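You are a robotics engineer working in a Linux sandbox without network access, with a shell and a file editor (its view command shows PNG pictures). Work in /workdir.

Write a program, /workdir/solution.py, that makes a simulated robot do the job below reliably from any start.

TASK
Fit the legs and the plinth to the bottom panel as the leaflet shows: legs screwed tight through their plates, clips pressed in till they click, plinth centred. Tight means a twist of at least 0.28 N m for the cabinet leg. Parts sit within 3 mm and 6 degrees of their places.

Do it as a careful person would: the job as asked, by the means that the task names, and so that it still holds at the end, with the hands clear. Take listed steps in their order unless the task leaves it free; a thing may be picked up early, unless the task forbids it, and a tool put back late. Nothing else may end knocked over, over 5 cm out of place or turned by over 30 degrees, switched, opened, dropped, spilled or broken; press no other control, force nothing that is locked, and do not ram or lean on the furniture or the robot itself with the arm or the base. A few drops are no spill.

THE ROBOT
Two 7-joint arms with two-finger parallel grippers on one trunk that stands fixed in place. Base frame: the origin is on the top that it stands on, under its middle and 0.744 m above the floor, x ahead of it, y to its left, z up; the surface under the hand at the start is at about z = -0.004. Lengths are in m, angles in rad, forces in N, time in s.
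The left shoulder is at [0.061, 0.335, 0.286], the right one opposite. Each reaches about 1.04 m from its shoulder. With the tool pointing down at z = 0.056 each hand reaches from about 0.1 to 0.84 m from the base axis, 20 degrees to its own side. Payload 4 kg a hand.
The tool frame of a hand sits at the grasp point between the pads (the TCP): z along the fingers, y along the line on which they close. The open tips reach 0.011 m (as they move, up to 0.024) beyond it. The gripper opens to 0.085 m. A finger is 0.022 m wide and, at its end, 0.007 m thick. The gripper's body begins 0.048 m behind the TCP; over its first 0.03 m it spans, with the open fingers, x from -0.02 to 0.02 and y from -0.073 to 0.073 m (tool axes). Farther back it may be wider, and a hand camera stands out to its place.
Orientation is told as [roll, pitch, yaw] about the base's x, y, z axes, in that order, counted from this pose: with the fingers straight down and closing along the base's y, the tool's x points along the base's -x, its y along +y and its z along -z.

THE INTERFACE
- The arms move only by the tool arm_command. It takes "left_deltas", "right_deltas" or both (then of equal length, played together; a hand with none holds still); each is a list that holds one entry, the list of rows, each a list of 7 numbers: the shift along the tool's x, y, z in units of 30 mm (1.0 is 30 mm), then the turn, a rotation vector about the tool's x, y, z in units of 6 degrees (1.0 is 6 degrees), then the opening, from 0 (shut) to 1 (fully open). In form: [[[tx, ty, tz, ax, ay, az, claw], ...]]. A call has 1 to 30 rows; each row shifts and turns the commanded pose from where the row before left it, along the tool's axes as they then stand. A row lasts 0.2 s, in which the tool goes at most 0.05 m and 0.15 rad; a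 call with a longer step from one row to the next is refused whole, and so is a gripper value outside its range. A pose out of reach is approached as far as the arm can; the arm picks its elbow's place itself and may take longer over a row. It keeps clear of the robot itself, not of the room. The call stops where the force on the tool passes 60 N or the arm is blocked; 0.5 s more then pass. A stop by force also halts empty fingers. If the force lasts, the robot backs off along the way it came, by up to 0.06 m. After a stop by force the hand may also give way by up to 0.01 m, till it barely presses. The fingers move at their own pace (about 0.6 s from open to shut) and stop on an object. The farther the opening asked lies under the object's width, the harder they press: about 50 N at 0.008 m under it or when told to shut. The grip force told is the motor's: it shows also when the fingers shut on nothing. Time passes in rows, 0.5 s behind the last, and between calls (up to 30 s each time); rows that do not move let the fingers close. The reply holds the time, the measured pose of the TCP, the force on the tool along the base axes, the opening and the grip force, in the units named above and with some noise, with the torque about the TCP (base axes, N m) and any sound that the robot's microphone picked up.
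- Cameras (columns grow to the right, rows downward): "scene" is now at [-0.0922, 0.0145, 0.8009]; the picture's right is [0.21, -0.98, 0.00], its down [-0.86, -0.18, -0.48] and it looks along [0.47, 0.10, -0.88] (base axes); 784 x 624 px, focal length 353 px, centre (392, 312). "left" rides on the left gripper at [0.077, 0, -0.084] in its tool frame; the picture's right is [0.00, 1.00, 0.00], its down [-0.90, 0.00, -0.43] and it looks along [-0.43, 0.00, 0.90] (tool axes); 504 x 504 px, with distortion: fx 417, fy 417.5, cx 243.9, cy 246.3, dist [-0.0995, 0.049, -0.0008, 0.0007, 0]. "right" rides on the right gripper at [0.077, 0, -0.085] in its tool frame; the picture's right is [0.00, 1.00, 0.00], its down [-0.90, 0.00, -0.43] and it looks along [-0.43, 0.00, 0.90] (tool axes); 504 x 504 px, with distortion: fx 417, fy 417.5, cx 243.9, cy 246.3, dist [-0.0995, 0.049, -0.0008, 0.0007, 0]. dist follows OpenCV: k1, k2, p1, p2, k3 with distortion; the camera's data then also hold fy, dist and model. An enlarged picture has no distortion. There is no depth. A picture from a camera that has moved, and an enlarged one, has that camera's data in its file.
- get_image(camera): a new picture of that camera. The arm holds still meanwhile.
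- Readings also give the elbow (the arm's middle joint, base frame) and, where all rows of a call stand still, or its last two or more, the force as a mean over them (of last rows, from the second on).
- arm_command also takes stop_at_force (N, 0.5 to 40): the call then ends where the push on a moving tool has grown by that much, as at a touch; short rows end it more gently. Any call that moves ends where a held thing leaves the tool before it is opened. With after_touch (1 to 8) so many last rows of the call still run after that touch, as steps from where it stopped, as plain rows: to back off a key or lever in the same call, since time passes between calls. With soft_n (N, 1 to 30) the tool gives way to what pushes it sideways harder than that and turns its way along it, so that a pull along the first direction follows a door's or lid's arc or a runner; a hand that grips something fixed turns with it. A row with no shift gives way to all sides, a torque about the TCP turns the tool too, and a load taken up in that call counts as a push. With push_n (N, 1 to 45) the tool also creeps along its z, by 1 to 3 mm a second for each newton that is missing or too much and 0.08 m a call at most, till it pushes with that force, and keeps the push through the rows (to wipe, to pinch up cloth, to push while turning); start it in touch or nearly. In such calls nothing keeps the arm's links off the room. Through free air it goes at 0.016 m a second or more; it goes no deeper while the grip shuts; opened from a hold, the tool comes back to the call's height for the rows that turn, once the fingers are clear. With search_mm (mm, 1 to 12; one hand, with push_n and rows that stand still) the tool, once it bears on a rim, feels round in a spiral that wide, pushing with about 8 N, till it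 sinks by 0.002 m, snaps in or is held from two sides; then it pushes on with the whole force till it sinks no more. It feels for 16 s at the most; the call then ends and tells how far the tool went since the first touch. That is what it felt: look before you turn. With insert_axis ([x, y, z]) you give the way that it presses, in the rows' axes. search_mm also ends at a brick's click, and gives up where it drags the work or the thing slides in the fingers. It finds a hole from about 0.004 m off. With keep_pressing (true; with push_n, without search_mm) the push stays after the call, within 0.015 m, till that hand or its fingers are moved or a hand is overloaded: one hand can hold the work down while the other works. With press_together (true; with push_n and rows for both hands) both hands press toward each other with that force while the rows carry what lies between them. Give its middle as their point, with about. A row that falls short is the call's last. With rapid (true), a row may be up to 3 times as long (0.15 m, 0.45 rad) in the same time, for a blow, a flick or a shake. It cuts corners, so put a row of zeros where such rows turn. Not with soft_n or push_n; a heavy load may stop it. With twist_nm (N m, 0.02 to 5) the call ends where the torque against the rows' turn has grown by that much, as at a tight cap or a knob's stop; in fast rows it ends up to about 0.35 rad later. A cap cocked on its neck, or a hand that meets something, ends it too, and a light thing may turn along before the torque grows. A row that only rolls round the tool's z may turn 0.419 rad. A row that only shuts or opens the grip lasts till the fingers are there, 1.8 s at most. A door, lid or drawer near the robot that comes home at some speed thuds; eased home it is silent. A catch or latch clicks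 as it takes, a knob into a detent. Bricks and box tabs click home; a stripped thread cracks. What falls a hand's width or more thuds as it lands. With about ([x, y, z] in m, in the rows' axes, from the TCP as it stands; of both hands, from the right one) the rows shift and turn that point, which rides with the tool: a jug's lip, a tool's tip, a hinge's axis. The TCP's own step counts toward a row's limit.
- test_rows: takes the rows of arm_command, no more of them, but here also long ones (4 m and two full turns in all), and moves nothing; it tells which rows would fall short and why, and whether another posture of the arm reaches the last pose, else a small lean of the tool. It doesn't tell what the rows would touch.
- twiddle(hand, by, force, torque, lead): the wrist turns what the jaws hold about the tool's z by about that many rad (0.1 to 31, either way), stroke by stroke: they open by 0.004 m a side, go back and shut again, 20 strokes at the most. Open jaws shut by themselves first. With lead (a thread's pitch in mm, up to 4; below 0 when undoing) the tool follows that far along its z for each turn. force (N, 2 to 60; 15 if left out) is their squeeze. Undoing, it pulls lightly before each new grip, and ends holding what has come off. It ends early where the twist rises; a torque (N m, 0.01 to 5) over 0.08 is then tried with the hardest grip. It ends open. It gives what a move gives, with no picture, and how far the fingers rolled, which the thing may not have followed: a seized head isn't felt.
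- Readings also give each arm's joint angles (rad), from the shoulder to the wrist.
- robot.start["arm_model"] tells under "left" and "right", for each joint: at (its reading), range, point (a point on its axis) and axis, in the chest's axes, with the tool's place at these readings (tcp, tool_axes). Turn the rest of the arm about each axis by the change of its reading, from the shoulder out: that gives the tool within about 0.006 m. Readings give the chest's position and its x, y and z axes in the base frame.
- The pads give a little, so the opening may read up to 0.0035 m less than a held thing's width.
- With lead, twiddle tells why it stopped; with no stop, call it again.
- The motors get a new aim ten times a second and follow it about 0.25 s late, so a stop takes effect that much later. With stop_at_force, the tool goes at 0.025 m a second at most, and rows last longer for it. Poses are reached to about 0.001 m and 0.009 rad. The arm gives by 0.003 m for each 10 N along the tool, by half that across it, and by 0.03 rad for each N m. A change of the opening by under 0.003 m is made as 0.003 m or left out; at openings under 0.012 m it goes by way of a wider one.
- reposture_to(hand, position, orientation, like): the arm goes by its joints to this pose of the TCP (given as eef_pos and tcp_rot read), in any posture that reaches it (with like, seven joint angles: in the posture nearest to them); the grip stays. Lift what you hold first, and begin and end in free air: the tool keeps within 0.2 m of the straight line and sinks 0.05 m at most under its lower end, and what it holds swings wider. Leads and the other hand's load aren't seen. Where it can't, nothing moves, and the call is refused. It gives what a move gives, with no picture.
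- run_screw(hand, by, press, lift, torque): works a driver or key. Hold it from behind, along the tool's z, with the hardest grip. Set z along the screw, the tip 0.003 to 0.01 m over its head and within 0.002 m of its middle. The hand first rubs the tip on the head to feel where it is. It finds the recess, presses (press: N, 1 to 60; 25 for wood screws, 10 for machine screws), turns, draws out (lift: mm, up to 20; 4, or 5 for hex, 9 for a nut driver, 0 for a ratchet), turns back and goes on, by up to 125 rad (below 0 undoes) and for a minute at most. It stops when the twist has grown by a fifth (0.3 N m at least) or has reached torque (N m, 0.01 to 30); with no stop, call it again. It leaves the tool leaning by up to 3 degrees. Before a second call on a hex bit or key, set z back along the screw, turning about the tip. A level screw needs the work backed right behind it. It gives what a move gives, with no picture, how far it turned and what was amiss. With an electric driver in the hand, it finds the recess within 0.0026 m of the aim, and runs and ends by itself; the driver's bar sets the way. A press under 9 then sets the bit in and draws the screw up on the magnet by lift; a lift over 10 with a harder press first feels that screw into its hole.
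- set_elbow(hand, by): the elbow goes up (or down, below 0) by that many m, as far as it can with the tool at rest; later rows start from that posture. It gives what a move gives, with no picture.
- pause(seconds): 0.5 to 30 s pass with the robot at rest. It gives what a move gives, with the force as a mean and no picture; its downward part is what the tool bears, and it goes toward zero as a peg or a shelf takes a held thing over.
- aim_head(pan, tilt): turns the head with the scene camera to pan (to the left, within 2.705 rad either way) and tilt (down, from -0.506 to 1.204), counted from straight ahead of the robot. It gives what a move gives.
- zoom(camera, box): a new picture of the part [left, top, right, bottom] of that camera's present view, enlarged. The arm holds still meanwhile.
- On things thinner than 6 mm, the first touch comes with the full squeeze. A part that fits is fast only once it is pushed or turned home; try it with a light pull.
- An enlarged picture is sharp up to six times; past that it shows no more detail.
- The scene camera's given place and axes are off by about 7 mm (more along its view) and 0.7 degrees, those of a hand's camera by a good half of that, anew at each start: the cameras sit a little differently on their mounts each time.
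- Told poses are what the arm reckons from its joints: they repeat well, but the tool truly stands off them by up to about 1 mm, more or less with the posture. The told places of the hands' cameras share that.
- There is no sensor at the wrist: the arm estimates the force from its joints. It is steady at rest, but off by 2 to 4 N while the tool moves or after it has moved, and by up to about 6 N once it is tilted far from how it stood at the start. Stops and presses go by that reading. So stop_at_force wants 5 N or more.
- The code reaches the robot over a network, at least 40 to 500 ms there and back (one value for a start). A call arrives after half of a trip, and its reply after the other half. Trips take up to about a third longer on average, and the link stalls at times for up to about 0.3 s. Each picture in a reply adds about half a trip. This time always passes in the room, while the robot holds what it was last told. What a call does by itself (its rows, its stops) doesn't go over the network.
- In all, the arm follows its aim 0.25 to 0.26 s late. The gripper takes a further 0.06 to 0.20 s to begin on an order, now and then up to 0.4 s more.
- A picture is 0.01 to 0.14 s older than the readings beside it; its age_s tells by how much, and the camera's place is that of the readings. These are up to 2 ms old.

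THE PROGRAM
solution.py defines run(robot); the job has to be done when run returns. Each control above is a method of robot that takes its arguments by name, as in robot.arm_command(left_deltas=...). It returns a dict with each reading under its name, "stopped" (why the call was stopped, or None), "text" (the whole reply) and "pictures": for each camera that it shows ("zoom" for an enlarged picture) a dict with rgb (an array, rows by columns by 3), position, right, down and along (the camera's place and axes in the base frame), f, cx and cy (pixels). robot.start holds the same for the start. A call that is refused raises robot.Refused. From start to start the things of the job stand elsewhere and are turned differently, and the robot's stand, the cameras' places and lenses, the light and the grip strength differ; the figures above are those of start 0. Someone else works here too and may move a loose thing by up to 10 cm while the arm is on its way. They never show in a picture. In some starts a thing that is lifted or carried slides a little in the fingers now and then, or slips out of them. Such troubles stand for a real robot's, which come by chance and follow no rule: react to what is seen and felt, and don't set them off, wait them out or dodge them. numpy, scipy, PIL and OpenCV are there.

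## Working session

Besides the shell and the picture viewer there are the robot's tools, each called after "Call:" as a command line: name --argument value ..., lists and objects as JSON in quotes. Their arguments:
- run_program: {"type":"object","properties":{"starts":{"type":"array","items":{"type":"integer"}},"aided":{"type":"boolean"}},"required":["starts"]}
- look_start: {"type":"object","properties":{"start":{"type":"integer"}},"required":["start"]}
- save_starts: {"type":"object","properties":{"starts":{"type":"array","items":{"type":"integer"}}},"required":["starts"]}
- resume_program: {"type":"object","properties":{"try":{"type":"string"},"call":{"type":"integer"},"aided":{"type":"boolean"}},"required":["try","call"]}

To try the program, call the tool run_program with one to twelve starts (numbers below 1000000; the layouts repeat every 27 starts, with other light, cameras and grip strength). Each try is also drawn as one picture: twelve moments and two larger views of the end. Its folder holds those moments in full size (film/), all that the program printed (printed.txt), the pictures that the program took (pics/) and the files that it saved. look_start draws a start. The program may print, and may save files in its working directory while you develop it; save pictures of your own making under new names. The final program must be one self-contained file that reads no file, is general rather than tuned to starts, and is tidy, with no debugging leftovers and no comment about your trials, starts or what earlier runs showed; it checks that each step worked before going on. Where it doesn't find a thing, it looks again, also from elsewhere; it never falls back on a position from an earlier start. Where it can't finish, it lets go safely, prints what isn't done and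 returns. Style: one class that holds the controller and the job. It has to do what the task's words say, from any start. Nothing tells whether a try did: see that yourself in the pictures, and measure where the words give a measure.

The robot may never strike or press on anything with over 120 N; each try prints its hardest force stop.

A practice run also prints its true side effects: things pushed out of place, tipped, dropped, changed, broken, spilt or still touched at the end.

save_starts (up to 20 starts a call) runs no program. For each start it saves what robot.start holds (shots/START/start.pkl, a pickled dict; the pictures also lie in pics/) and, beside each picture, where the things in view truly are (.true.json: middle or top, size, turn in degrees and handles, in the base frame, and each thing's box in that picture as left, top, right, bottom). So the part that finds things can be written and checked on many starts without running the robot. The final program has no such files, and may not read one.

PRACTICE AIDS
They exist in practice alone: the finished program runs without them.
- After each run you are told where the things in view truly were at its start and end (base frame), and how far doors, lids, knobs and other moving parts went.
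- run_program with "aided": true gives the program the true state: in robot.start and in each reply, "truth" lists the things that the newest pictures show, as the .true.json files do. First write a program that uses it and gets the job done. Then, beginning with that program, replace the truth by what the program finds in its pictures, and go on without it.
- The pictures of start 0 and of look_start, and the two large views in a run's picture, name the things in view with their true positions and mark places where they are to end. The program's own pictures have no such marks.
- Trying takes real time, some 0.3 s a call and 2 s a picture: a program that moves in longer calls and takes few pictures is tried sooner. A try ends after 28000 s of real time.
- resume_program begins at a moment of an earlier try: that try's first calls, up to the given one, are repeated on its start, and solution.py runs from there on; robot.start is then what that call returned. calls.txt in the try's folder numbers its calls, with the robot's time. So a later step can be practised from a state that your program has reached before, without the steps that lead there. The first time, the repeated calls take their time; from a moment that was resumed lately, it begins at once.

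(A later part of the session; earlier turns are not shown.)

View /workdir/tmp/a.png

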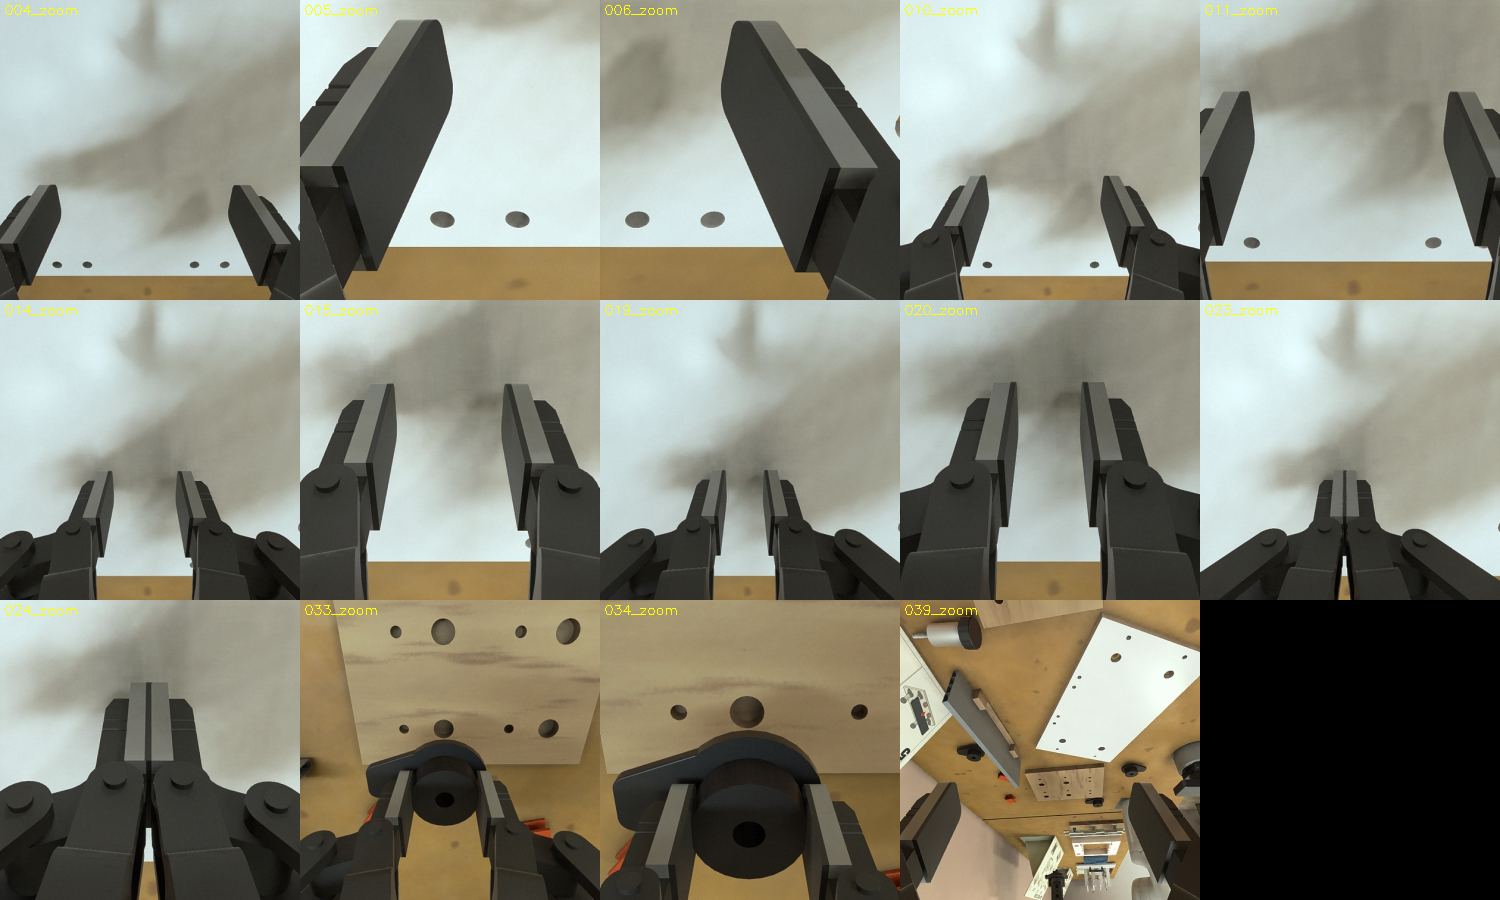

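```bash
cd /workdir && mkdir -p src && cat > src/a_geom.py <<'E'
import itertools
from types import SimpleNamespace

import cv2
import numpy as np
from scipy.spatial import ConvexHull
from scipy.spatial.transform import Rotation

HANDS = ("left", "right")
X, Y, Z = np.eye(3)
FINGERS_DOWN = np.diag([-1.0, 1.0, -1.0, 1.0])


# ---------------------------------------------------------------- poses

def unit(v):
    return v / np.maximum(np.linalg.norm(v, axis=-1, keepdims=True), 1e-12)


def shift(v):
    """The 4x4 pose (or poses) of a plain shift."""
    v = np.asarray(v, float)
    pose = np.tile(np.eye(4), v.shape[:-1] + (1, 1))
    pose[..., :3, 3] = v
    return pose


def turn(axis, angle=1.0):
    """The 4x4 pose (or poses) of a turn by the rotation vector axis * angle."""
    vectors = np.asarray(angle, float)[..., None] * axis
    pose = np.tile(np.eye(4), vectors.shape[:-1] + (1, 1))
    matrices = Rotation.from_rotvec(vectors.reshape(-1, 3)).as_matrix()
    pose[..., :3, :3] = matrices.reshape(vectors.shape[:-1] + (3, 3))
    return pose


def inverse(pose):
    return np.linalg.inv(pose)


def apply(pose, points):
    """Points (n, 3) carried by a pose, or by each of many poses."""
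    return points @ np.swapaxes(pose[..., :3, :3], -1, -2) + pose[..., None, :3, 3]


def place_of(pose, point=(0.0, 0.0, 0.0)):
    return pose[..., :3, :3] @ np.asarray(point, float) + pose[..., :3, 3]


def turn_of(pose):
    return Rotation.from_matrix(pose[..., :3, :3]).as_rotvec()


def heading(v):
    return np.arctan2(v[..., 1], v[..., 0])


def wrap(angle):
    return (angle + np.pi) % (2 * np.pi) - np.pi


def length(v):
    return np.linalg.norm(v, axis=-1)
E
cat > src/b_shapes.py <<'E'


# ---------------------------------------------------------------- shapes (drawn in mm)

def lathe(profile, at=(0, 0), sides=40):
    """The corners of a round body with the given (radius, z) profile."""
    a = np.arange(sides) * 2 * np.pi / sides
    return np.vstack([np.c_[at[0] + r * np.cos(a), at[1] + r * np.sin(a), np.full(sides, z)] for r, z in profile])


def block(xs, ys, zs):
    return np.array(list(itertools.product(xs, ys, zs)), float)


def inside(solids, points):
    found = np.zeros(len(points), bool)
    for planes in solids:
        found |= (points @ planes[:, :3].T + planes[:, 3]).max(1) < 0
    return found


def crossed(solids, points, target):
    """Which of the lines from the points to the target pass through one of the convex solids."""
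    found = np.zeros(len(points), bool)
    for planes in solids:
        start = points @ planes[:, :3].T + planes[:, 3] + 5e-5
        rate = (target - points) @ planes[:, :3].T
        at = -start / np.where(np.abs(rate) < 1e-12, 1e-12, rate)
        found |= np.where(rate < -1e-12, at, 0).max(1).clip(0) < np.where(rate < -1e-12, 1, at).min(1).clip(None, 1)
    return found


def make_shape(pieces, holes=(), spacing=2.0):
    """A model of convex pieces [(corners, colour)] and holes [(x, y, z, radius, +-1)], with points on its edges."""
    hulls = [ConvexHull(corners * 1e-3) for corners, _ in pieces]
    solids = [np.unique(hull.equations.round(7), axis=0) for hull in hulls]
    rows = []
    for hull in hulls:
        for i, neighbours in enumerate(hull.neighbors):
            for j in neighbours[neighbours > i]:
                n1, n2 = hull.equations[i, :3], hull.equations[j, :3]
                if n1 @ n2 < 0.9999:
                    a, b = hull.points[np.intersect1d(hull.simplices[i], hull.simplices[j])]
                    count = max(1, round(length(b - a) * 1e3 / spacing))
                    rows += [(a + (b - a) * (k + 0.5) / count, (b - a) / count, n1, n2) for k in range(count)]
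    rows = np.array(rows)
    point, n1, n2 = rows[:, 0], rows[:, 2], rows[:, 3]
    filled = sum(inside(solids, point + 2e-4 * way).astype(int) for way in (n1 + n2, n1 - 0.9 * n2, n2 - 0.9 * n1))
    rows = list(rows[filled % 2 == 0])
    for x, y, z, radius, side in holes:
        for a in np.arange(16) * np.pi / 8:
            out = np.array([np.cos(a), np.sin(a), 0.0]) * radius * 1e-3
            rows.append(np.array([np.array([x, y, z]) * 1e-3 + out, np.cross(Z, out) * np.pi / 8, side * Z, side * Z]))
    rows = np.array(rows)
    random = np.random.default_rng(0)
    faces = np.concatenate([hull.points[hull.simplices] for hull in hulls])
    area = length(np.cross(faces[:, 1] - faces[:, 0], faces[:, 2] - faces[:, 0]))
    pick = random.choice(len(faces), 300, p=area / area.sum())
    skin = np.einsum("nk,nkj->nj", random.dirichlet([1, 1, 1], len(pick)), faces[pick])
    outward = np.concatenate([hull.equations[:, :3] for hull in hulls])[pick]
    colour = np.concatenate([np.full(len(hull.simplices), c) for hull, (_, c) in zip(hulls, pieces)])[pick]
    return SimpleNamespace(
        solids=solids, pieces=[hull.points[hull.vertices] for hull in hulls],
        corners=np.vstack([hull.points[hull.vertices] for hull in hulls]),
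        edge=rows[:, 0], along=rows[:, 1], n1=rows[:, 2], n2=rows[:, 3],
        sharp=~((0.8 < (rows[:, 2] * rows[:, 3]).sum(1)) & ((rows[:, 2] * rows[:, 3]).sum(1) < 0.9999)),
        skin=skin, outward=outward, colour=colour)


DARK, RED, METAL, WHITE, GREY = range(5)
SOCKETS = np.array([(x, y, 0) for x in (-112, 112) for y in (-50, 50)]) * 1e-3
CLIP_SEATS = np.array([(x, -88, 0) for x in (-50, 50)]) * 1e-3
PANEL_HOLES = ([(x * 1e3, y * 1e3, 0, 8, 1) for x, y, _ in SOCKETS]
               + [(x * 1e3 + np.sign(x) * 34, y * 1e3, 0, 3.5, 1) for x, y, _ in SOCKETS]
               + [(x * 1e3 + side, y * 1e3, 0, 3.5, 1) for x, y, _ in CLIP_SEATS for side in (-11, 11)])

# Each part's origin lies on the face that bears when it is fitted; its z then points up.
SHAPES = {
    "panel": make_shape([(block((-160, 160), (-100, 100), (-16, 0)), WHITE)], PANEL_HOLES, 6),
    "plate": make_shape(
        [(lathe([(24, 0), (24, 6)]), DARK), (lathe([(17, 6), (17, 22)]), DARK),
         (np.array([(x, s * y, z) for x, y in ((10, 20), (40, 10), (42, 8.6), (43, 6.2))
                    for s in (-1, 1) for z in (0, 6)]), DARK),
         (lathe([(6, -6), (7.5, -4.5), (7.5, 0)], sides=20), DARK),
         (lathe([(2, -6), (3, -4.5), (3, 0)], (34, 0), 12), DARK)],
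        [(0, 0, 22, 4.6, 1), (0, 0, -6, 4.6, -1)]),
    "leg": make_shape(
        [(lathe([(3, -30), (3.9, -29), (3.9, 0)], sides=16), METAL), (lathe([(15, 0), (15, 50)]), METAL),
         (lathe([(20, 50), (21, 51), (21, 65), (20, 66)]), DARK)]),
    "clip": make_shape(
        [(block((-17, 17), (-9.5, 9.5), (0, 4)), RED), (block((-17, 17), (5.5, 9.5), (4, 24)), RED),
         (block((-17, 17), (-9.5, -5.5), (4, 24)), RED)]
        + [(lathe([(1.8, -7), (3, -5), (3, 0)], (x, 0), 12), RED) for x in (-11, 11)]),
    "plinth": make_shape([(block((-150, 150), (-5, 5), (0, 76)), GREY)], spacing=5),
}


def make_pads(opening):
    """The two finger pads in the tool's frame."""
    tip = finger_reach(opening) * 1e3
    arc = [(6 + 5 * np.cos(a), tip - 5 + 5 * np.sin(a)) for a in np.linspace(0, np.pi / 2, 6)] + [(11, tip - 37.5)]
    return make_shape([(np.array([(s * x, side * (opening * 500 + y), z) for x, z in arc for s in (-1, 1)
                                  for y in (0, 7.5)]), DARK) for side in (-1, 1)])


def finger_reach(opening):
    """How far the finger tips stand beyond the TCP: the pads swing on links of 57 mm."""
    return np.sqrt(0.0572 ** 2 - (opening / 2 - 0.0053) ** 2) - 0.0326
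E
cat > src/c_vision.py <<'E'


# ---------------------------------------------------------------- pictures

def make_view(picture, correction=np.eye(4)):
    """A picture with its camera's pose, and its colours as brightness, redness and yellowness."""
    pose = shift(picture["position"])
    pose[:3, :3] = Rotation.from_matrix(np.c_[picture["right"], picture["down"], picture["along"]]).as_matrix()
    mix = np.array([[0.3, 0.4, 0.3], [1, -1, 0], [0, 1, -1]], np.float32)
    colour = cv2.transform(np.log(np.asarray(picture["rgb"], np.float32) + 10), mix)
    return SimpleNamespace(rgb=picture["rgb"], colour=colour, pose=pose @ correction, f=picture["f"],
                           centre=np.array([picture["cx"], picture["cy"]]) - 0.5,
                           size=np.array(colour.shape[1::-1]), blind=np.zeros(colour.shape[:2], np.uint8))


def project(view, points):
    local = (points - view.pose[:3, 3]) @ view.pose[:3, :3]
    return local[..., :2] / np.maximum(local[..., 2:], 1e-3) * view.f + view.centre


def back_project(view, pixels, height):
    """Where the rays through the pixels meet the level plane at that height."""
    flat = (np.asarray(pixels, float) - view.centre) / view.f
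    rays = np.concatenate([flat, np.ones_like(flat[..., :1])], -1) @ view.pose[:3, :3].T
    eye = view.pose[:3, 3]
    return eye + rays * ((height - eye[2]) / np.minimum(rays[..., 2], -1e-3))[..., None]


def in_sight(view, pixels, border=2):
    ok = ((pixels > border) & (pixels < view.size - 1 - border)).all(-1)
    index = np.where(ok[..., None], pixels, 0).round().astype(int)
    return ok & (view.blind[index[..., 1], index[..., 0]] == 0)


def sample(image, pixels):
    pixels = np.asarray(pixels, np.float32)
    return cv2.remap(image, pixels, None, cv2.INTER_LINEAR, borderMode=cv2.BORDER_REPLICATE)


def visible_edges(shape, eye):
    """The numbers of the edge points that an eye (in the shape's frame) sees."""
    sight = eye - shape.edge
    front1, front2 = (sight * shape.n1).sum(1) > 0, (sight * shape.n2).sum(1) > 0
    index = np.flatnonzero((front1 != front2) | (front1 & shape.sharp))
    return index[~crossed(shape.solids, shape.edge[index], eye)]


def drawn_edges(shape, pose, view):
    """The shape's edge points in a picture: numbers, pixels, normals, and whether they are on the outline."""
    eye = place_of(inverse(pose) @ view.pose)
    index = visible_edges(shape, eye)
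    index = index[in_sight(view, project(view, apply(pose, shape.edge[index])))]
    points = shape.edge[index]
    pixels = project(view, apply(pose, points))
    along = unit(project(view, apply(pose, points + 0.1 * shape.along[index])) - pixels)
    sight = unit(points - eye)
    side = 4e-4 * unit(np.cross(sight, shape.along[index]))
    outline = ~(crossed(shape.solids, points + side + 0.4 * sight, eye)
                & crossed(shape.solids, points - side + 0.4 * sight, eye))
    return index, pixels, along[:, ::-1] * [1, -1], outline


def find_edges(image, pixels, normals, span):
    """For each pixel the offset along its normal to the best edge within span, and that edge's contrast."""
    steps = np.linspace(-1.25, 1.25, 21) * span
    line = pixels[:, None] + steps[:, None] * normals[:, None]
    aside = (normals[:, ::-1] * [1, -1])[:, None] * max(1.0, span / 6)
    profile = sum(sample(image, line + k * aside) for k in (-1, 0, 1)) / 3
    gap = 1 if span > 6 else 2
    contrast = length(profile[:, 2 * gap:] - profile[:, :-2 * gap])
    steps = steps[gap:-gap]
    peak = (contrast[:, 1:-1] >= contrast[:, :-2]) & (contrast[:, 1:-1] >= contrast[:, 2:])
    merit = peak * contrast[:, 1:-1] / (contrast[:, 1:-1] + 0.15) * np.exp(-(steps[1:-1] / span) ** 2)
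    rows, best = np.arange(len(pixels)), merit.argmax(1) + 1
    a, b, c = (contrast[rows, best + k] for k in (-1, 0, 1))
    fraction = (0.5 * (a - c) / np.minimum(a - 2 * b + c, -1e-9)).clip(-1, 1)
    return steps[best] + fraction * span / 8, (b - np.percentile(contrast, 25, axis=1)) * (merit.max(1) > 0)


def fit_pose(shape, pose, views, spans=(4, 3, 2, 1.2, 0.8, 0.6), slack=None):
    """Draw the shape's edges on to those in the pictures, looking as far as the spans (mm) say.

    slack is the 6x6 stiffness that ties the pose (shift and turn in its own frame) to the first guess.
    Returns the pose and the share of the edges that were found in place.
    """
    guess = pose
    slack = np.diag([0.02 ** -2] * 3 + [0.4 ** -2] * 3) if slack is None else slack
    share = 0.0
    for span in np.array(spans) * 1e-3:
        off = inverse(guess) @ pose
        matrix, vector = slack.copy(), -slack @ np.r_[place_of(off), turn_of(off)]
        found = total = 0.0
        for view in views:
            index, pixels, normals, outline = drawn_edges(shape, pose, view)
            if len(index) < 8:
                continue
            points = shape.edge[index]
            scale = view.f / length(apply(pose, points) - place_of(view.pose)).mean()
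            reach = max(span * scale, 2.5)
            blur = round(min(max(reach / 10, 0.6), 3.0), 1)
            offset, contrast = find_edges(cv2.GaussianBlur(view.colour, (0, 0), blur), pixels, normals, reach)
            worth = np.where(outline, 1.0, 0.5)
            trust = contrast ** 2 / (contrast ** 2 + 0.06 ** 2) / (1 + (offset / (0.4 * reach)) ** 2) ** 2
            moves = [np.broadcast_to(axis, points.shape) for axis in np.eye(3)] + [np.cross(axis, points) for axis in np.eye(3)]
            slopes = np.stack([((project(view, apply(pose, points + 1e-5 * move)) - pixels) * normals).sum(1) * 1e5
                               for move in moves], 1)
            weighted = slopes.T * worth * trust / reach ** 2
            matrix += weighted @ slopes
            vector += weighted @ offset
            found, total = found + worth @ trust, total + worth.sum()
        if total == 0:
            return guess, 0.0
        step = np.linalg.solve(matrix, vector)
        pose, share = pose @ shift(step[:3]) @ turn(step[3:]), found / total
    return pose, share
E
cat > dev/lib.py <<'E'
import glob,json,pickle,sys,time,os
for _f in sorted(glob.glob('/workdir/src/*.py')): exec(compile(open(_f).read(),_f,'exec'))
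np.set_printoptions(precision=4,suppress=True,linewidth=170)
def load(path,corr=np.eye(4)):
    d=json.load(open(path.replace('.png','.json'))); d['rgb']=cv2.imread(path)[...,::-1].copy()
    if 'dist' in d:
        K=np.array([[d['f'],0,d['cx']-.5],[0,d['fy'],d['cy']-.5],[0,0,1]]); K2=K.copy(); K2[1,1]=d['f']
        d['rgb']=cv2.undistort(d['rgb'],K,np.array(d['dist']),None,K2)
    return make_view(d,corr)
def draw(view,items,k=1):
    im=cv2.resize(np.ascontiguousarray(view.rgb[...,::-1]),None,fx=k,fy=k,interpolation=cv2.INTER_CUBIC)
    for shape,pose in items:
        idx,px,n,o=drawn_edges(shape,pose,view)
        for p,oo in zip(px,o): cv2.circle(im,tuple(int(v) for v in np.round(((p+.5)*k-.5)*16)),14,(0,255,0) if oo else (255,255,0),-1,cv2.LINE_AA,4)
    return im
def sheet(ims,cols,out='/workdir/tmp/a.png',size=None):
    if size: ims=[cv2.resize(i,None,fx=size/max(i.shape[:2]),fy=size/max(i.shape[:2]),interpolation=cv2.INTER_AREA) for i in ims]
    H=max(i.shape[0] for i in ims); W=max(i.shape[1] for i in ims)
    ims=[cv2.copyMakeBorder(i,0,H-i.shape[0],0,W-i.shape[1],0) for i in ims]
    while len(ims)%cols: ims.append(np.zeros_like(ims[0]))
    cv2.imwrite(out,np.vstack([np.hstack(ims[k:k+cols]) for k in range(0,len(ims),cols)]))
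def show(T): return 'p=%s r=%s'%(np.round(place_of(T)*1e3,2),np.round(np.degrees(turn_of(T)),2))
M0=shift([0.0767,-0.0005,-0.0833]); M0[:3,:3]=np.c_[[0,1,0],unit(np.array([-0.9025,0,-0.4307])),unit(np.array([-0.4307,0,0.9025]))]
E
cat > dev/t1.py <<'E'
exec(open('/workdir/dev/lib.py').read())
d='/workdir/runs/007_start2/pics/'
vs=[load(d+f'{n:03d}_zoom.png') for n in (4,5,6)]
tool=vs[0].pose@inverse(M0)
pads=make_pads(0.0852)
t=time.time(); P,s=fit_pose(pads,tool,vs[:1],(6,5,4,3,2,1)); print(show(inverse(tool)@P),s,time.time()-t)
P,s=fit_pose(pads,P,vs[1:],(1,1,.6,.4,.4)); print(show(inverse(tool)@P),s,time.time()-t)
ims=[draw(v,[(pads,P)],1.4) for v in vs[1:]]
for n,w in((11,.0604),(15,.0344),(20,.0204),(24,0.0)):
    v=load(d+f'{n:03d}_zoom.png'); pd=make_pads(w); Q,s=fit_pose(pd,P,[v],(2,1,1,.6,.4,.4)); print(w,show(inverse(tool)@Q),s)
    if n in(11,15): ims.append(draw(v,[(pd,P)],1.4))
sheet(ims,2)
E
python3 dev/t1.py
```

```text
p=[ 1.78 -0.92  0.9 ] r=[-0.26  0.03 -0.09] 0.33018665340340686 0.014073848724365234
p=[ 2.24 -0.75  0.78] r=[-0.03  0.25  0.16] 0.5630625559278342 0.030289888381958008
0.0604 p=[ 2.19 -0.72  0.69] r=[-0.04  0.13  0.13] 0.6929026247303215
0.0344 p=[ 2.19 -0.81  0.44] r=[-0.01  0.12  0.14] 0.5304246953694552
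0.0204 p=[ 2.2  -0.81  0.35] r=[-0.    0.13  0.15] 0.536512538673957
0.0 p=[ 1.73 -0.39  0.85] r=[-0.46  0.45 -1.4 ] 0.1161452445792374
```

View /workdir/tmp/a.png

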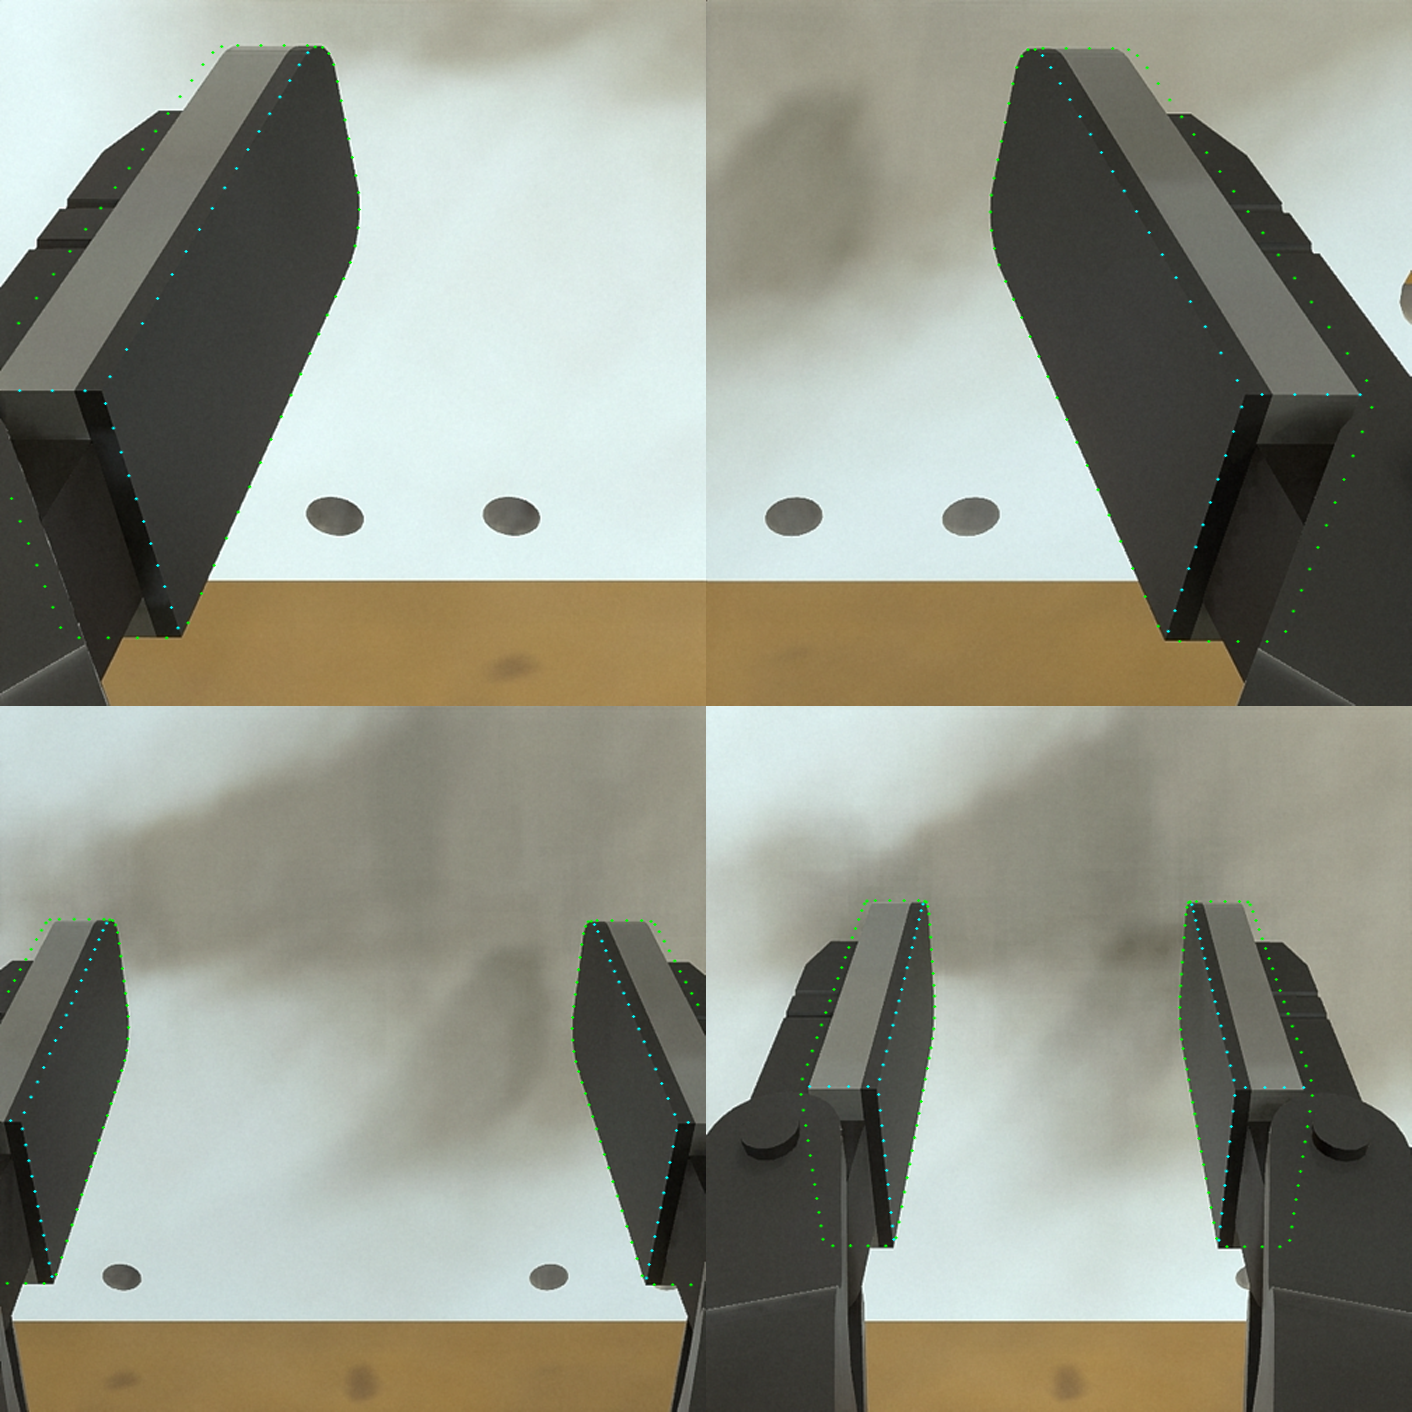

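```bash
cd /workdir && cat > dev/t2.py <<'E'
exec(open('/workdir/dev/lib.py').read())
d='/workdir/runs/006_start2/pics/'
E_=shift([0.0022,-0.0008,0.0006])@turn(np.radians([0,.13,.14]))
corr=inverse(M0)@inverse(E_)@M0
L=lambda n:load(d+f'{n:03d}_zoom.png',corr)
ims=[]
def go(kind,P,vs,spans=(8,6,5,4,3,2,1.2,.8,.6,.6)):
    P,s=fit_pose(SHAPES[kind],P,vs,spans); print(kind,show(P),'%.2f'%s,'low %.4f'%apply(P,SHAPES[kind].corners)[:,2].min(),'tilt',np.degrees(np.arccos(P[2,2])))
    for v in vs: ims.append(draw(v,[(SHAPES[kind],P)],1.5)[120:620,120:620] if kind!='panel' else draw(v,[(SHAPES[kind],P)],1)[:500,:500])
    return P
r=np.radians
go('clip',shift([.502,.104,.0095])@turn(Z,r(-32))@turn(X,r(90))@shift([0,0,-.0085]),[L(3),L(7)])
go('clip',shift([.508,.267,.0095])@turn(Z,r(-69))@turn(X,r(90))@shift([0,0,-.0085]),[L(10)])
go('plate',shift([.396,.139,.014])@turn(Z,r(-81))@shift([-.0095,0,0]),[L(17)])
go('plate',shift([.565,-.025,.008])@turn(Z,r(-1))@shift([-.0095,0,0]),[L(21)])
v=load('/workdir/runs/007_start2/pics/034_zoom.png',corr)
go('plate',shift([.396,.139,.014+.076])@turn(Z,r(-81))@shift([-.0095,0,0]),[v])
corr=np.eye(4)
go('leg',shift([.496,-.525,.016])@turn(Z,r(-30))@turn(X,r(83))@shift([0,0,-.018]),[L(28)])
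go('leg',shift([.293,-.552,.016])@turn(Z,r(18))@turn(X,r(83))@shift([0,0,-.018]),[L(31)])
go('panel',shift([.259,-.166,.016])@turn(Z,r(71)),[L(37)])
sheet(ims,3)
E
python3 dev/t2.py
```

```text
clip p=[507.03 111.96   8.89] r=[ 88.18 -24.96 -25.56] 0.58 low -0.0010 tilt 90.62745141524617
clip p=[518.38 270.05   7.08] r=[ 78.02 -53.11 -53.47] 0.67 low -0.0025 tilt 89.82631200887818
plate p=[394.34 149.53  11.34] r=[  0.4    0.61 -80.48] 0.69 low 0.0049 tilt 0.6710713311564546
plate p=[559.17 -26.03   3.27] r=[-1.06 -0.42 -0.09] 0.42 low -0.0028 tilt 1.1424498048584377
plate p=[395.62 149.83  85.8 ] r=[  0.8   -1.47 -80.92] 0.43 low 0.0796 tilt 1.5371096079588769
leg p=[ 502.65 -510.26   15.03] r=[ 81.57 -20.1  -29.79] 0.47 low 0.0002 tilt 82.80918843648934
leg p=[ 286.1  -533.89   13.28] r=[81.77 13.09  8.55] 0.49 low -0.0016 tilt 82.71837820911048
panel p=[ 256.83 -164.52   17.54] r=[ 0.4  -0.14 71.34] 0.82 low 0.0002 tilt 0.3985639972735133
```

View /workdir/tmp/a.png

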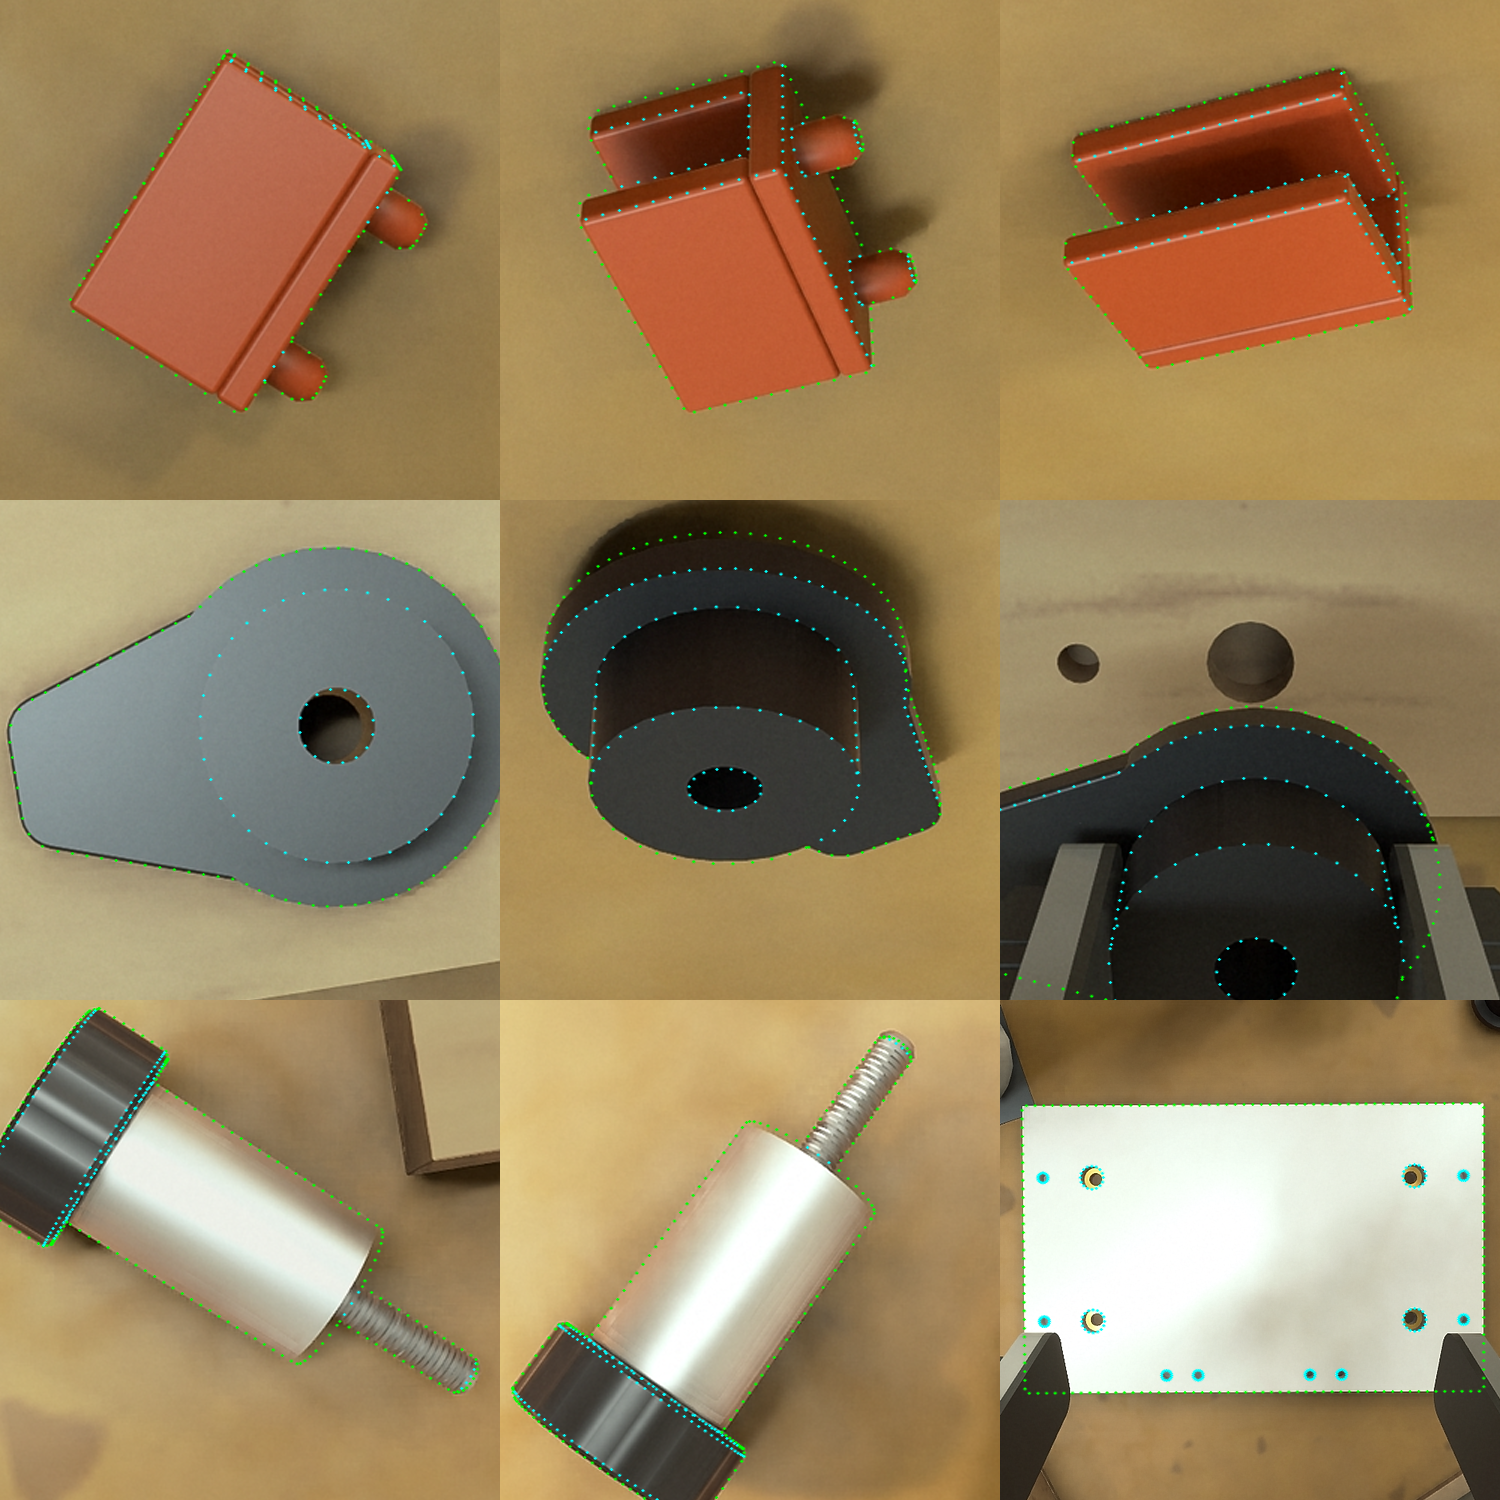

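```bash
cd /workdir && cat > src/d_room.py <<'E'


# ---------------------------------------------------------------- the room

def find_bench(views):
    """The bench is a reddish strip: the way toward the wall, and how far along it its two edges lie."""
    cell = 0.006
    xs, ys = np.meshgrid(np.arange(-0.6, 1.3, cell), np.arange(-1.3, 1.3, cell), indexing="ij")
    ground = np.stack([xs, ys, 0 * xs], -1)
    slope, count = np.zeros(xs.shape + (2,)), np.zeros(xs.shape)
    for view in views:
        pixels = project(view, ground)
        seen = cv2.erode(in_sight(view, pixels).astype(np.uint8), np.ones((7, 7))) > 0
        warmth = cv2.GaussianBlur(sample(cv2.GaussianBlur(view.colour, (0, 0), 1), pixels) @ [0, 1, 0.25], (0, 0), 1)
        slope += np.stack(np.gradient(warmth), -1) * seen[..., None]
        count += seen
    slope /= np.maximum(count, 1)[..., None]
    strong = length(slope) > 0.006
    spots, rising, weight = ground[strong], unit(slope[strong]), np.minimum(length(slope[strong]) / 0.02, 1)
    marks = np.arange(-0.5, 1.0, cell)
    options = []
    for angle in np.radians(np.arange(-80, 80, 0.5)):
        way = np.array([np.cos(angle), np.sin(angle), 0])
        agree = rising @ way[:2]
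        votes = np.histogram(spots @ way, marks, weights=weight * np.sign(agree) * (np.abs(agree) > 0.95))[0]
        votes = np.convolve(votes, [1, 2, 3, 2, 1], "same")
        middle = marks[:-1] + cell / 2
        depth = middle[None] - middle[:, None]
        score = np.sqrt(votes.clip(0))[:, None] + np.sqrt((-votes).clip(0))[None]
        score *= (depth > 0.68) & (depth < 0.85) & (middle[:, None] < 0.05)
        front, back = np.unravel_index(score.argmax(), score.shape)
        options.append((score.max(), angle, middle[front], middle[back]))
    _, angle, front, back = max(options)
    return SimpleNamespace(way=turn(Z, angle)[:3, 0], along=turn(Z, angle)[:3, 1], front=front, back=back)
E
cat > dev/t3.py <<'E'
exec(open('/workdir/dev/lib.py').read())
for s in range(27):
    v=load(f'/workdir/shots/{s}/pics/000_scene.png'); t=time.time(); b=find_bench([v])
    try: T=json.load(open(f'/workdir/shots/{s}/pics/000_scene.true.json'))['things']
    except: T=[]
    g=lambda n:[t for t in T if t['name']==n]
    msg=''
    if T:
        p=g('bottom panel')[0]; P=shift(p['centre'])@turn(Z,np.radians(p['yaw'])); S=apply(P,SOCKETS)
        dl=length(S[:,:2]-[.06,.33]); dr=length(S[:,:2]-[.06,-.33])
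        msg=' '.join('%.2f/%.2f%s'%(a,c,'' if (.225<a<.71 or .225<c<.71) else '!') for a,c in zip(dl,dr))
        parts=np.array([t['centre'] for t in T if t['name'] in('leg plate','cabinet leg','plinth clip')])
        msg+=' u %.2f %.2f v %.2f %.2f'%(((parts-p['centre'])@b.along).min(),((parts-p['centre'])@b.along).max(),(b.back-parts@b.way).min(),(b.back-parts@b.way).max())
    print(s,'%.1f'%(np.degrees(heading(b.way))-90),[t['yaw'] for t in g('plate holder')+g('leg holder')],'back %.3f depth %.3f'%(b.back,b.back-b.front),['%.3f'%(b.back-t['centre']@b.way) for t in g('leaflet')],msg)
E
python3 dev/t3.py
```

```text
0 -149.5 [-145.0, -145.0] back 0.433 depth 0.738 ['0.056'] 0.44/0.76 0.51/0.73 0.30/0.55 0.40/0.51 u -0.44 0.41 v 0.16 0.64
1 -105.0 [-104.0, -85.0] back 0.697 depth 0.804 ['0.124'] 0.28/0.79 0.37/0.81 0.26/0.57 0.35/0.59 u -0.48 0.42 v 0.17 0.66
2 -81.0 [-81.0] back 0.733 depth 0.792 [] 0.65/0.21 0.60/0.14 0.50/0.38 0.42/0.34 u -0.39 0.45 v 0.18 0.62
3 -88.0 [-88.0, -98.0] back 0.715 depth 0.798 ['0.112'] 0.30/0.49 0.37/0.54 0.49/0.31 0.54/0.39 u -0.48 0.46 v 0.14 0.65
4 -92.5 [-93.0, -93.0] back 0.745 depth 0.798 ['0.120'] 0.23/0.78 0.32/0.81 0.25/0.57 0.33/0.61 u -0.26 0.45 v 0.11 0.65
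5 -103.5 [-104.0, -104.0] back 0.655 depth 0.792 ['0.113'] 0.18/0.78! 0.26/0.78 0.14/0.56 0.23/0.56 u -0.47 0.44 v 0.17 0.64
6 -93.0 [-93.0, -93.0] back 0.721 depth 0.804 ['0.114'] 0.24/0.81 0.33/0.82 0.20/0.58 0.30/0.60 u -0.44 0.42 v 0.14 0.58
7 -97.0 [-97.0, -97.0] back 0.727 depth 0.780 ['0.091'] 0.41/0.55 0.32/0.51 0.38/0.76 0.28/0.73 u -0.36 0.47 v 0.07 0.60
8 -78.0 [-79.0, -76.0] back 0.721 depth 0.810 ['0.137'] 0.46/0.33 0.49/0.41 0.67/0.26 0.70/0.36 u -0.30 0.50 v 0.15 0.68
9 -87.5 [-91.0] back 0.697 depth 0.786 ['0.111'] 0.61/0.31 0.57/0.22 0.43/0.45 0.37/0.39 u -0.43 0.44 v 0.13 0.63
10 -77.5 [-77.0, 103.0] back 0.697 depth 0.804 ['0.108'] 0.27/0.48 0.33/0.54 0.49/0.32 0.52/0.41 u -0.45 0.44 v 0.14 0.61
11 -98.5 [-98.0, -93.0] back 0.733 depth 0.804 ['0.120'] 0.27/0.56 0.37/0.60 0.42/0.35 0.49/0.41 u -0.34 0.48 v 0.15 0.59
12 -88.0 [-88.0, -84.0] back 0.679 depth 0.774 ['0.093'] 0.38/0.39 0.44/0.45 0.58/0.23 0.62/0.31 u -0.46 0.47 v 0.14 0.58
13 -101.5 [-101.0, -101.0] back 0.697 depth 0.792 [] 0.26/0.60 0.36/0.63 0.38/0.38 0.46/0.43 u -0.33 0.41 v 0.14 0.62
14 -136.5 [-135.0, -135.0] back 0.505 depth 0.702 ['0.113'] 0.19/0.75! 0.29/0.84 0.34/0.66 0.40/0.75 u -0.27 0.47 v 0.16 0.61
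15 -85.5 [-85.0, -85.0] back 0.691 depth 0.798 ['0.111'] 0.20/0.55 0.28/0.60 0.39/0.35 0.44/0.42 u -0.46 0.32 v 0.12 0.65
16 -100.5 [-101.0, 77.0] back 0.775 depth 0.822 ['0.150'] 0.38/0.41 0.47/0.44 0.55/0.20 0.61/0.27 u -0.49 0.47 v 0.30 0.66
17 -81.5 [-81.0, -77.0] back 0.745 depth 0.804 ['0.112'] 0.42/0.29 0.32/0.38 0.50/0.46 0.43/0.52 u -0.43 0.50 v 0.17 0.58
18 -92.0 [-92.0, 88.0] back 0.715 depth 0.798 ['0.112'] 0.66/0.30 0.62/0.20 0.48/0.42 0.42/0.36 u -0.40 0.52 v 0.17 0.67
19 -101.5 [-101.0, 79.0] back 0.733 depth 0.804 ['0.147'] 0.28/0.59 0.38/0.62 0.40/0.38 0.48/0.43 u -0.46 0.48 v 0.16 0.62
20 -94.5 [-93.0] back 0.697 depth 0.780 [] 0.18/0.80! 0.22/0.87! 0.40/0.98 0.42/1.04 u -0.48 0.49 v 0.17 0.65
21 -96.5 [-96.0] back 0.685 depth 0.798 [] 0.43/1.04 0.49/1.06 0.27/0.82 0.36/0.84 u -0.45 0.49 v 0.16 0.62
22 -104.0 [-103.0, -103.0] back 0.715 depth 0.798 ['0.118'] 0.37/0.90 0.45/0.92 0.27/0.68 0.37/0.71 u -0.35 0.39 v 0.12 0.60
23 -145.5 [] back 0.505 depth 0.804 [] 
24 -90.0 [-89.0, -89.0] back 0.739 depth 0.822 ['0.141'] 0.18/0.76! 0.28/0.80 0.23/0.55 0.32/0.60 u -0.45 0.37 v 0.20 0.68
25 -99.0 [-99.0, -117.0] back 0.739 depth 0.792 ['0.108'] 0.29/0.68 0.39/0.71 0.36/0.47 0.44/0.51 u -0.39 0.46 v 0.19 0.60
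26 -81.5 [-81.0, -81.0] back 0.727 depth 0.798 ['0.116'] 0.41/0.48 0.35/0.41 0.27/0.65 0.18/0.61 u -0.45 0.44 v 0.14 0.64
```

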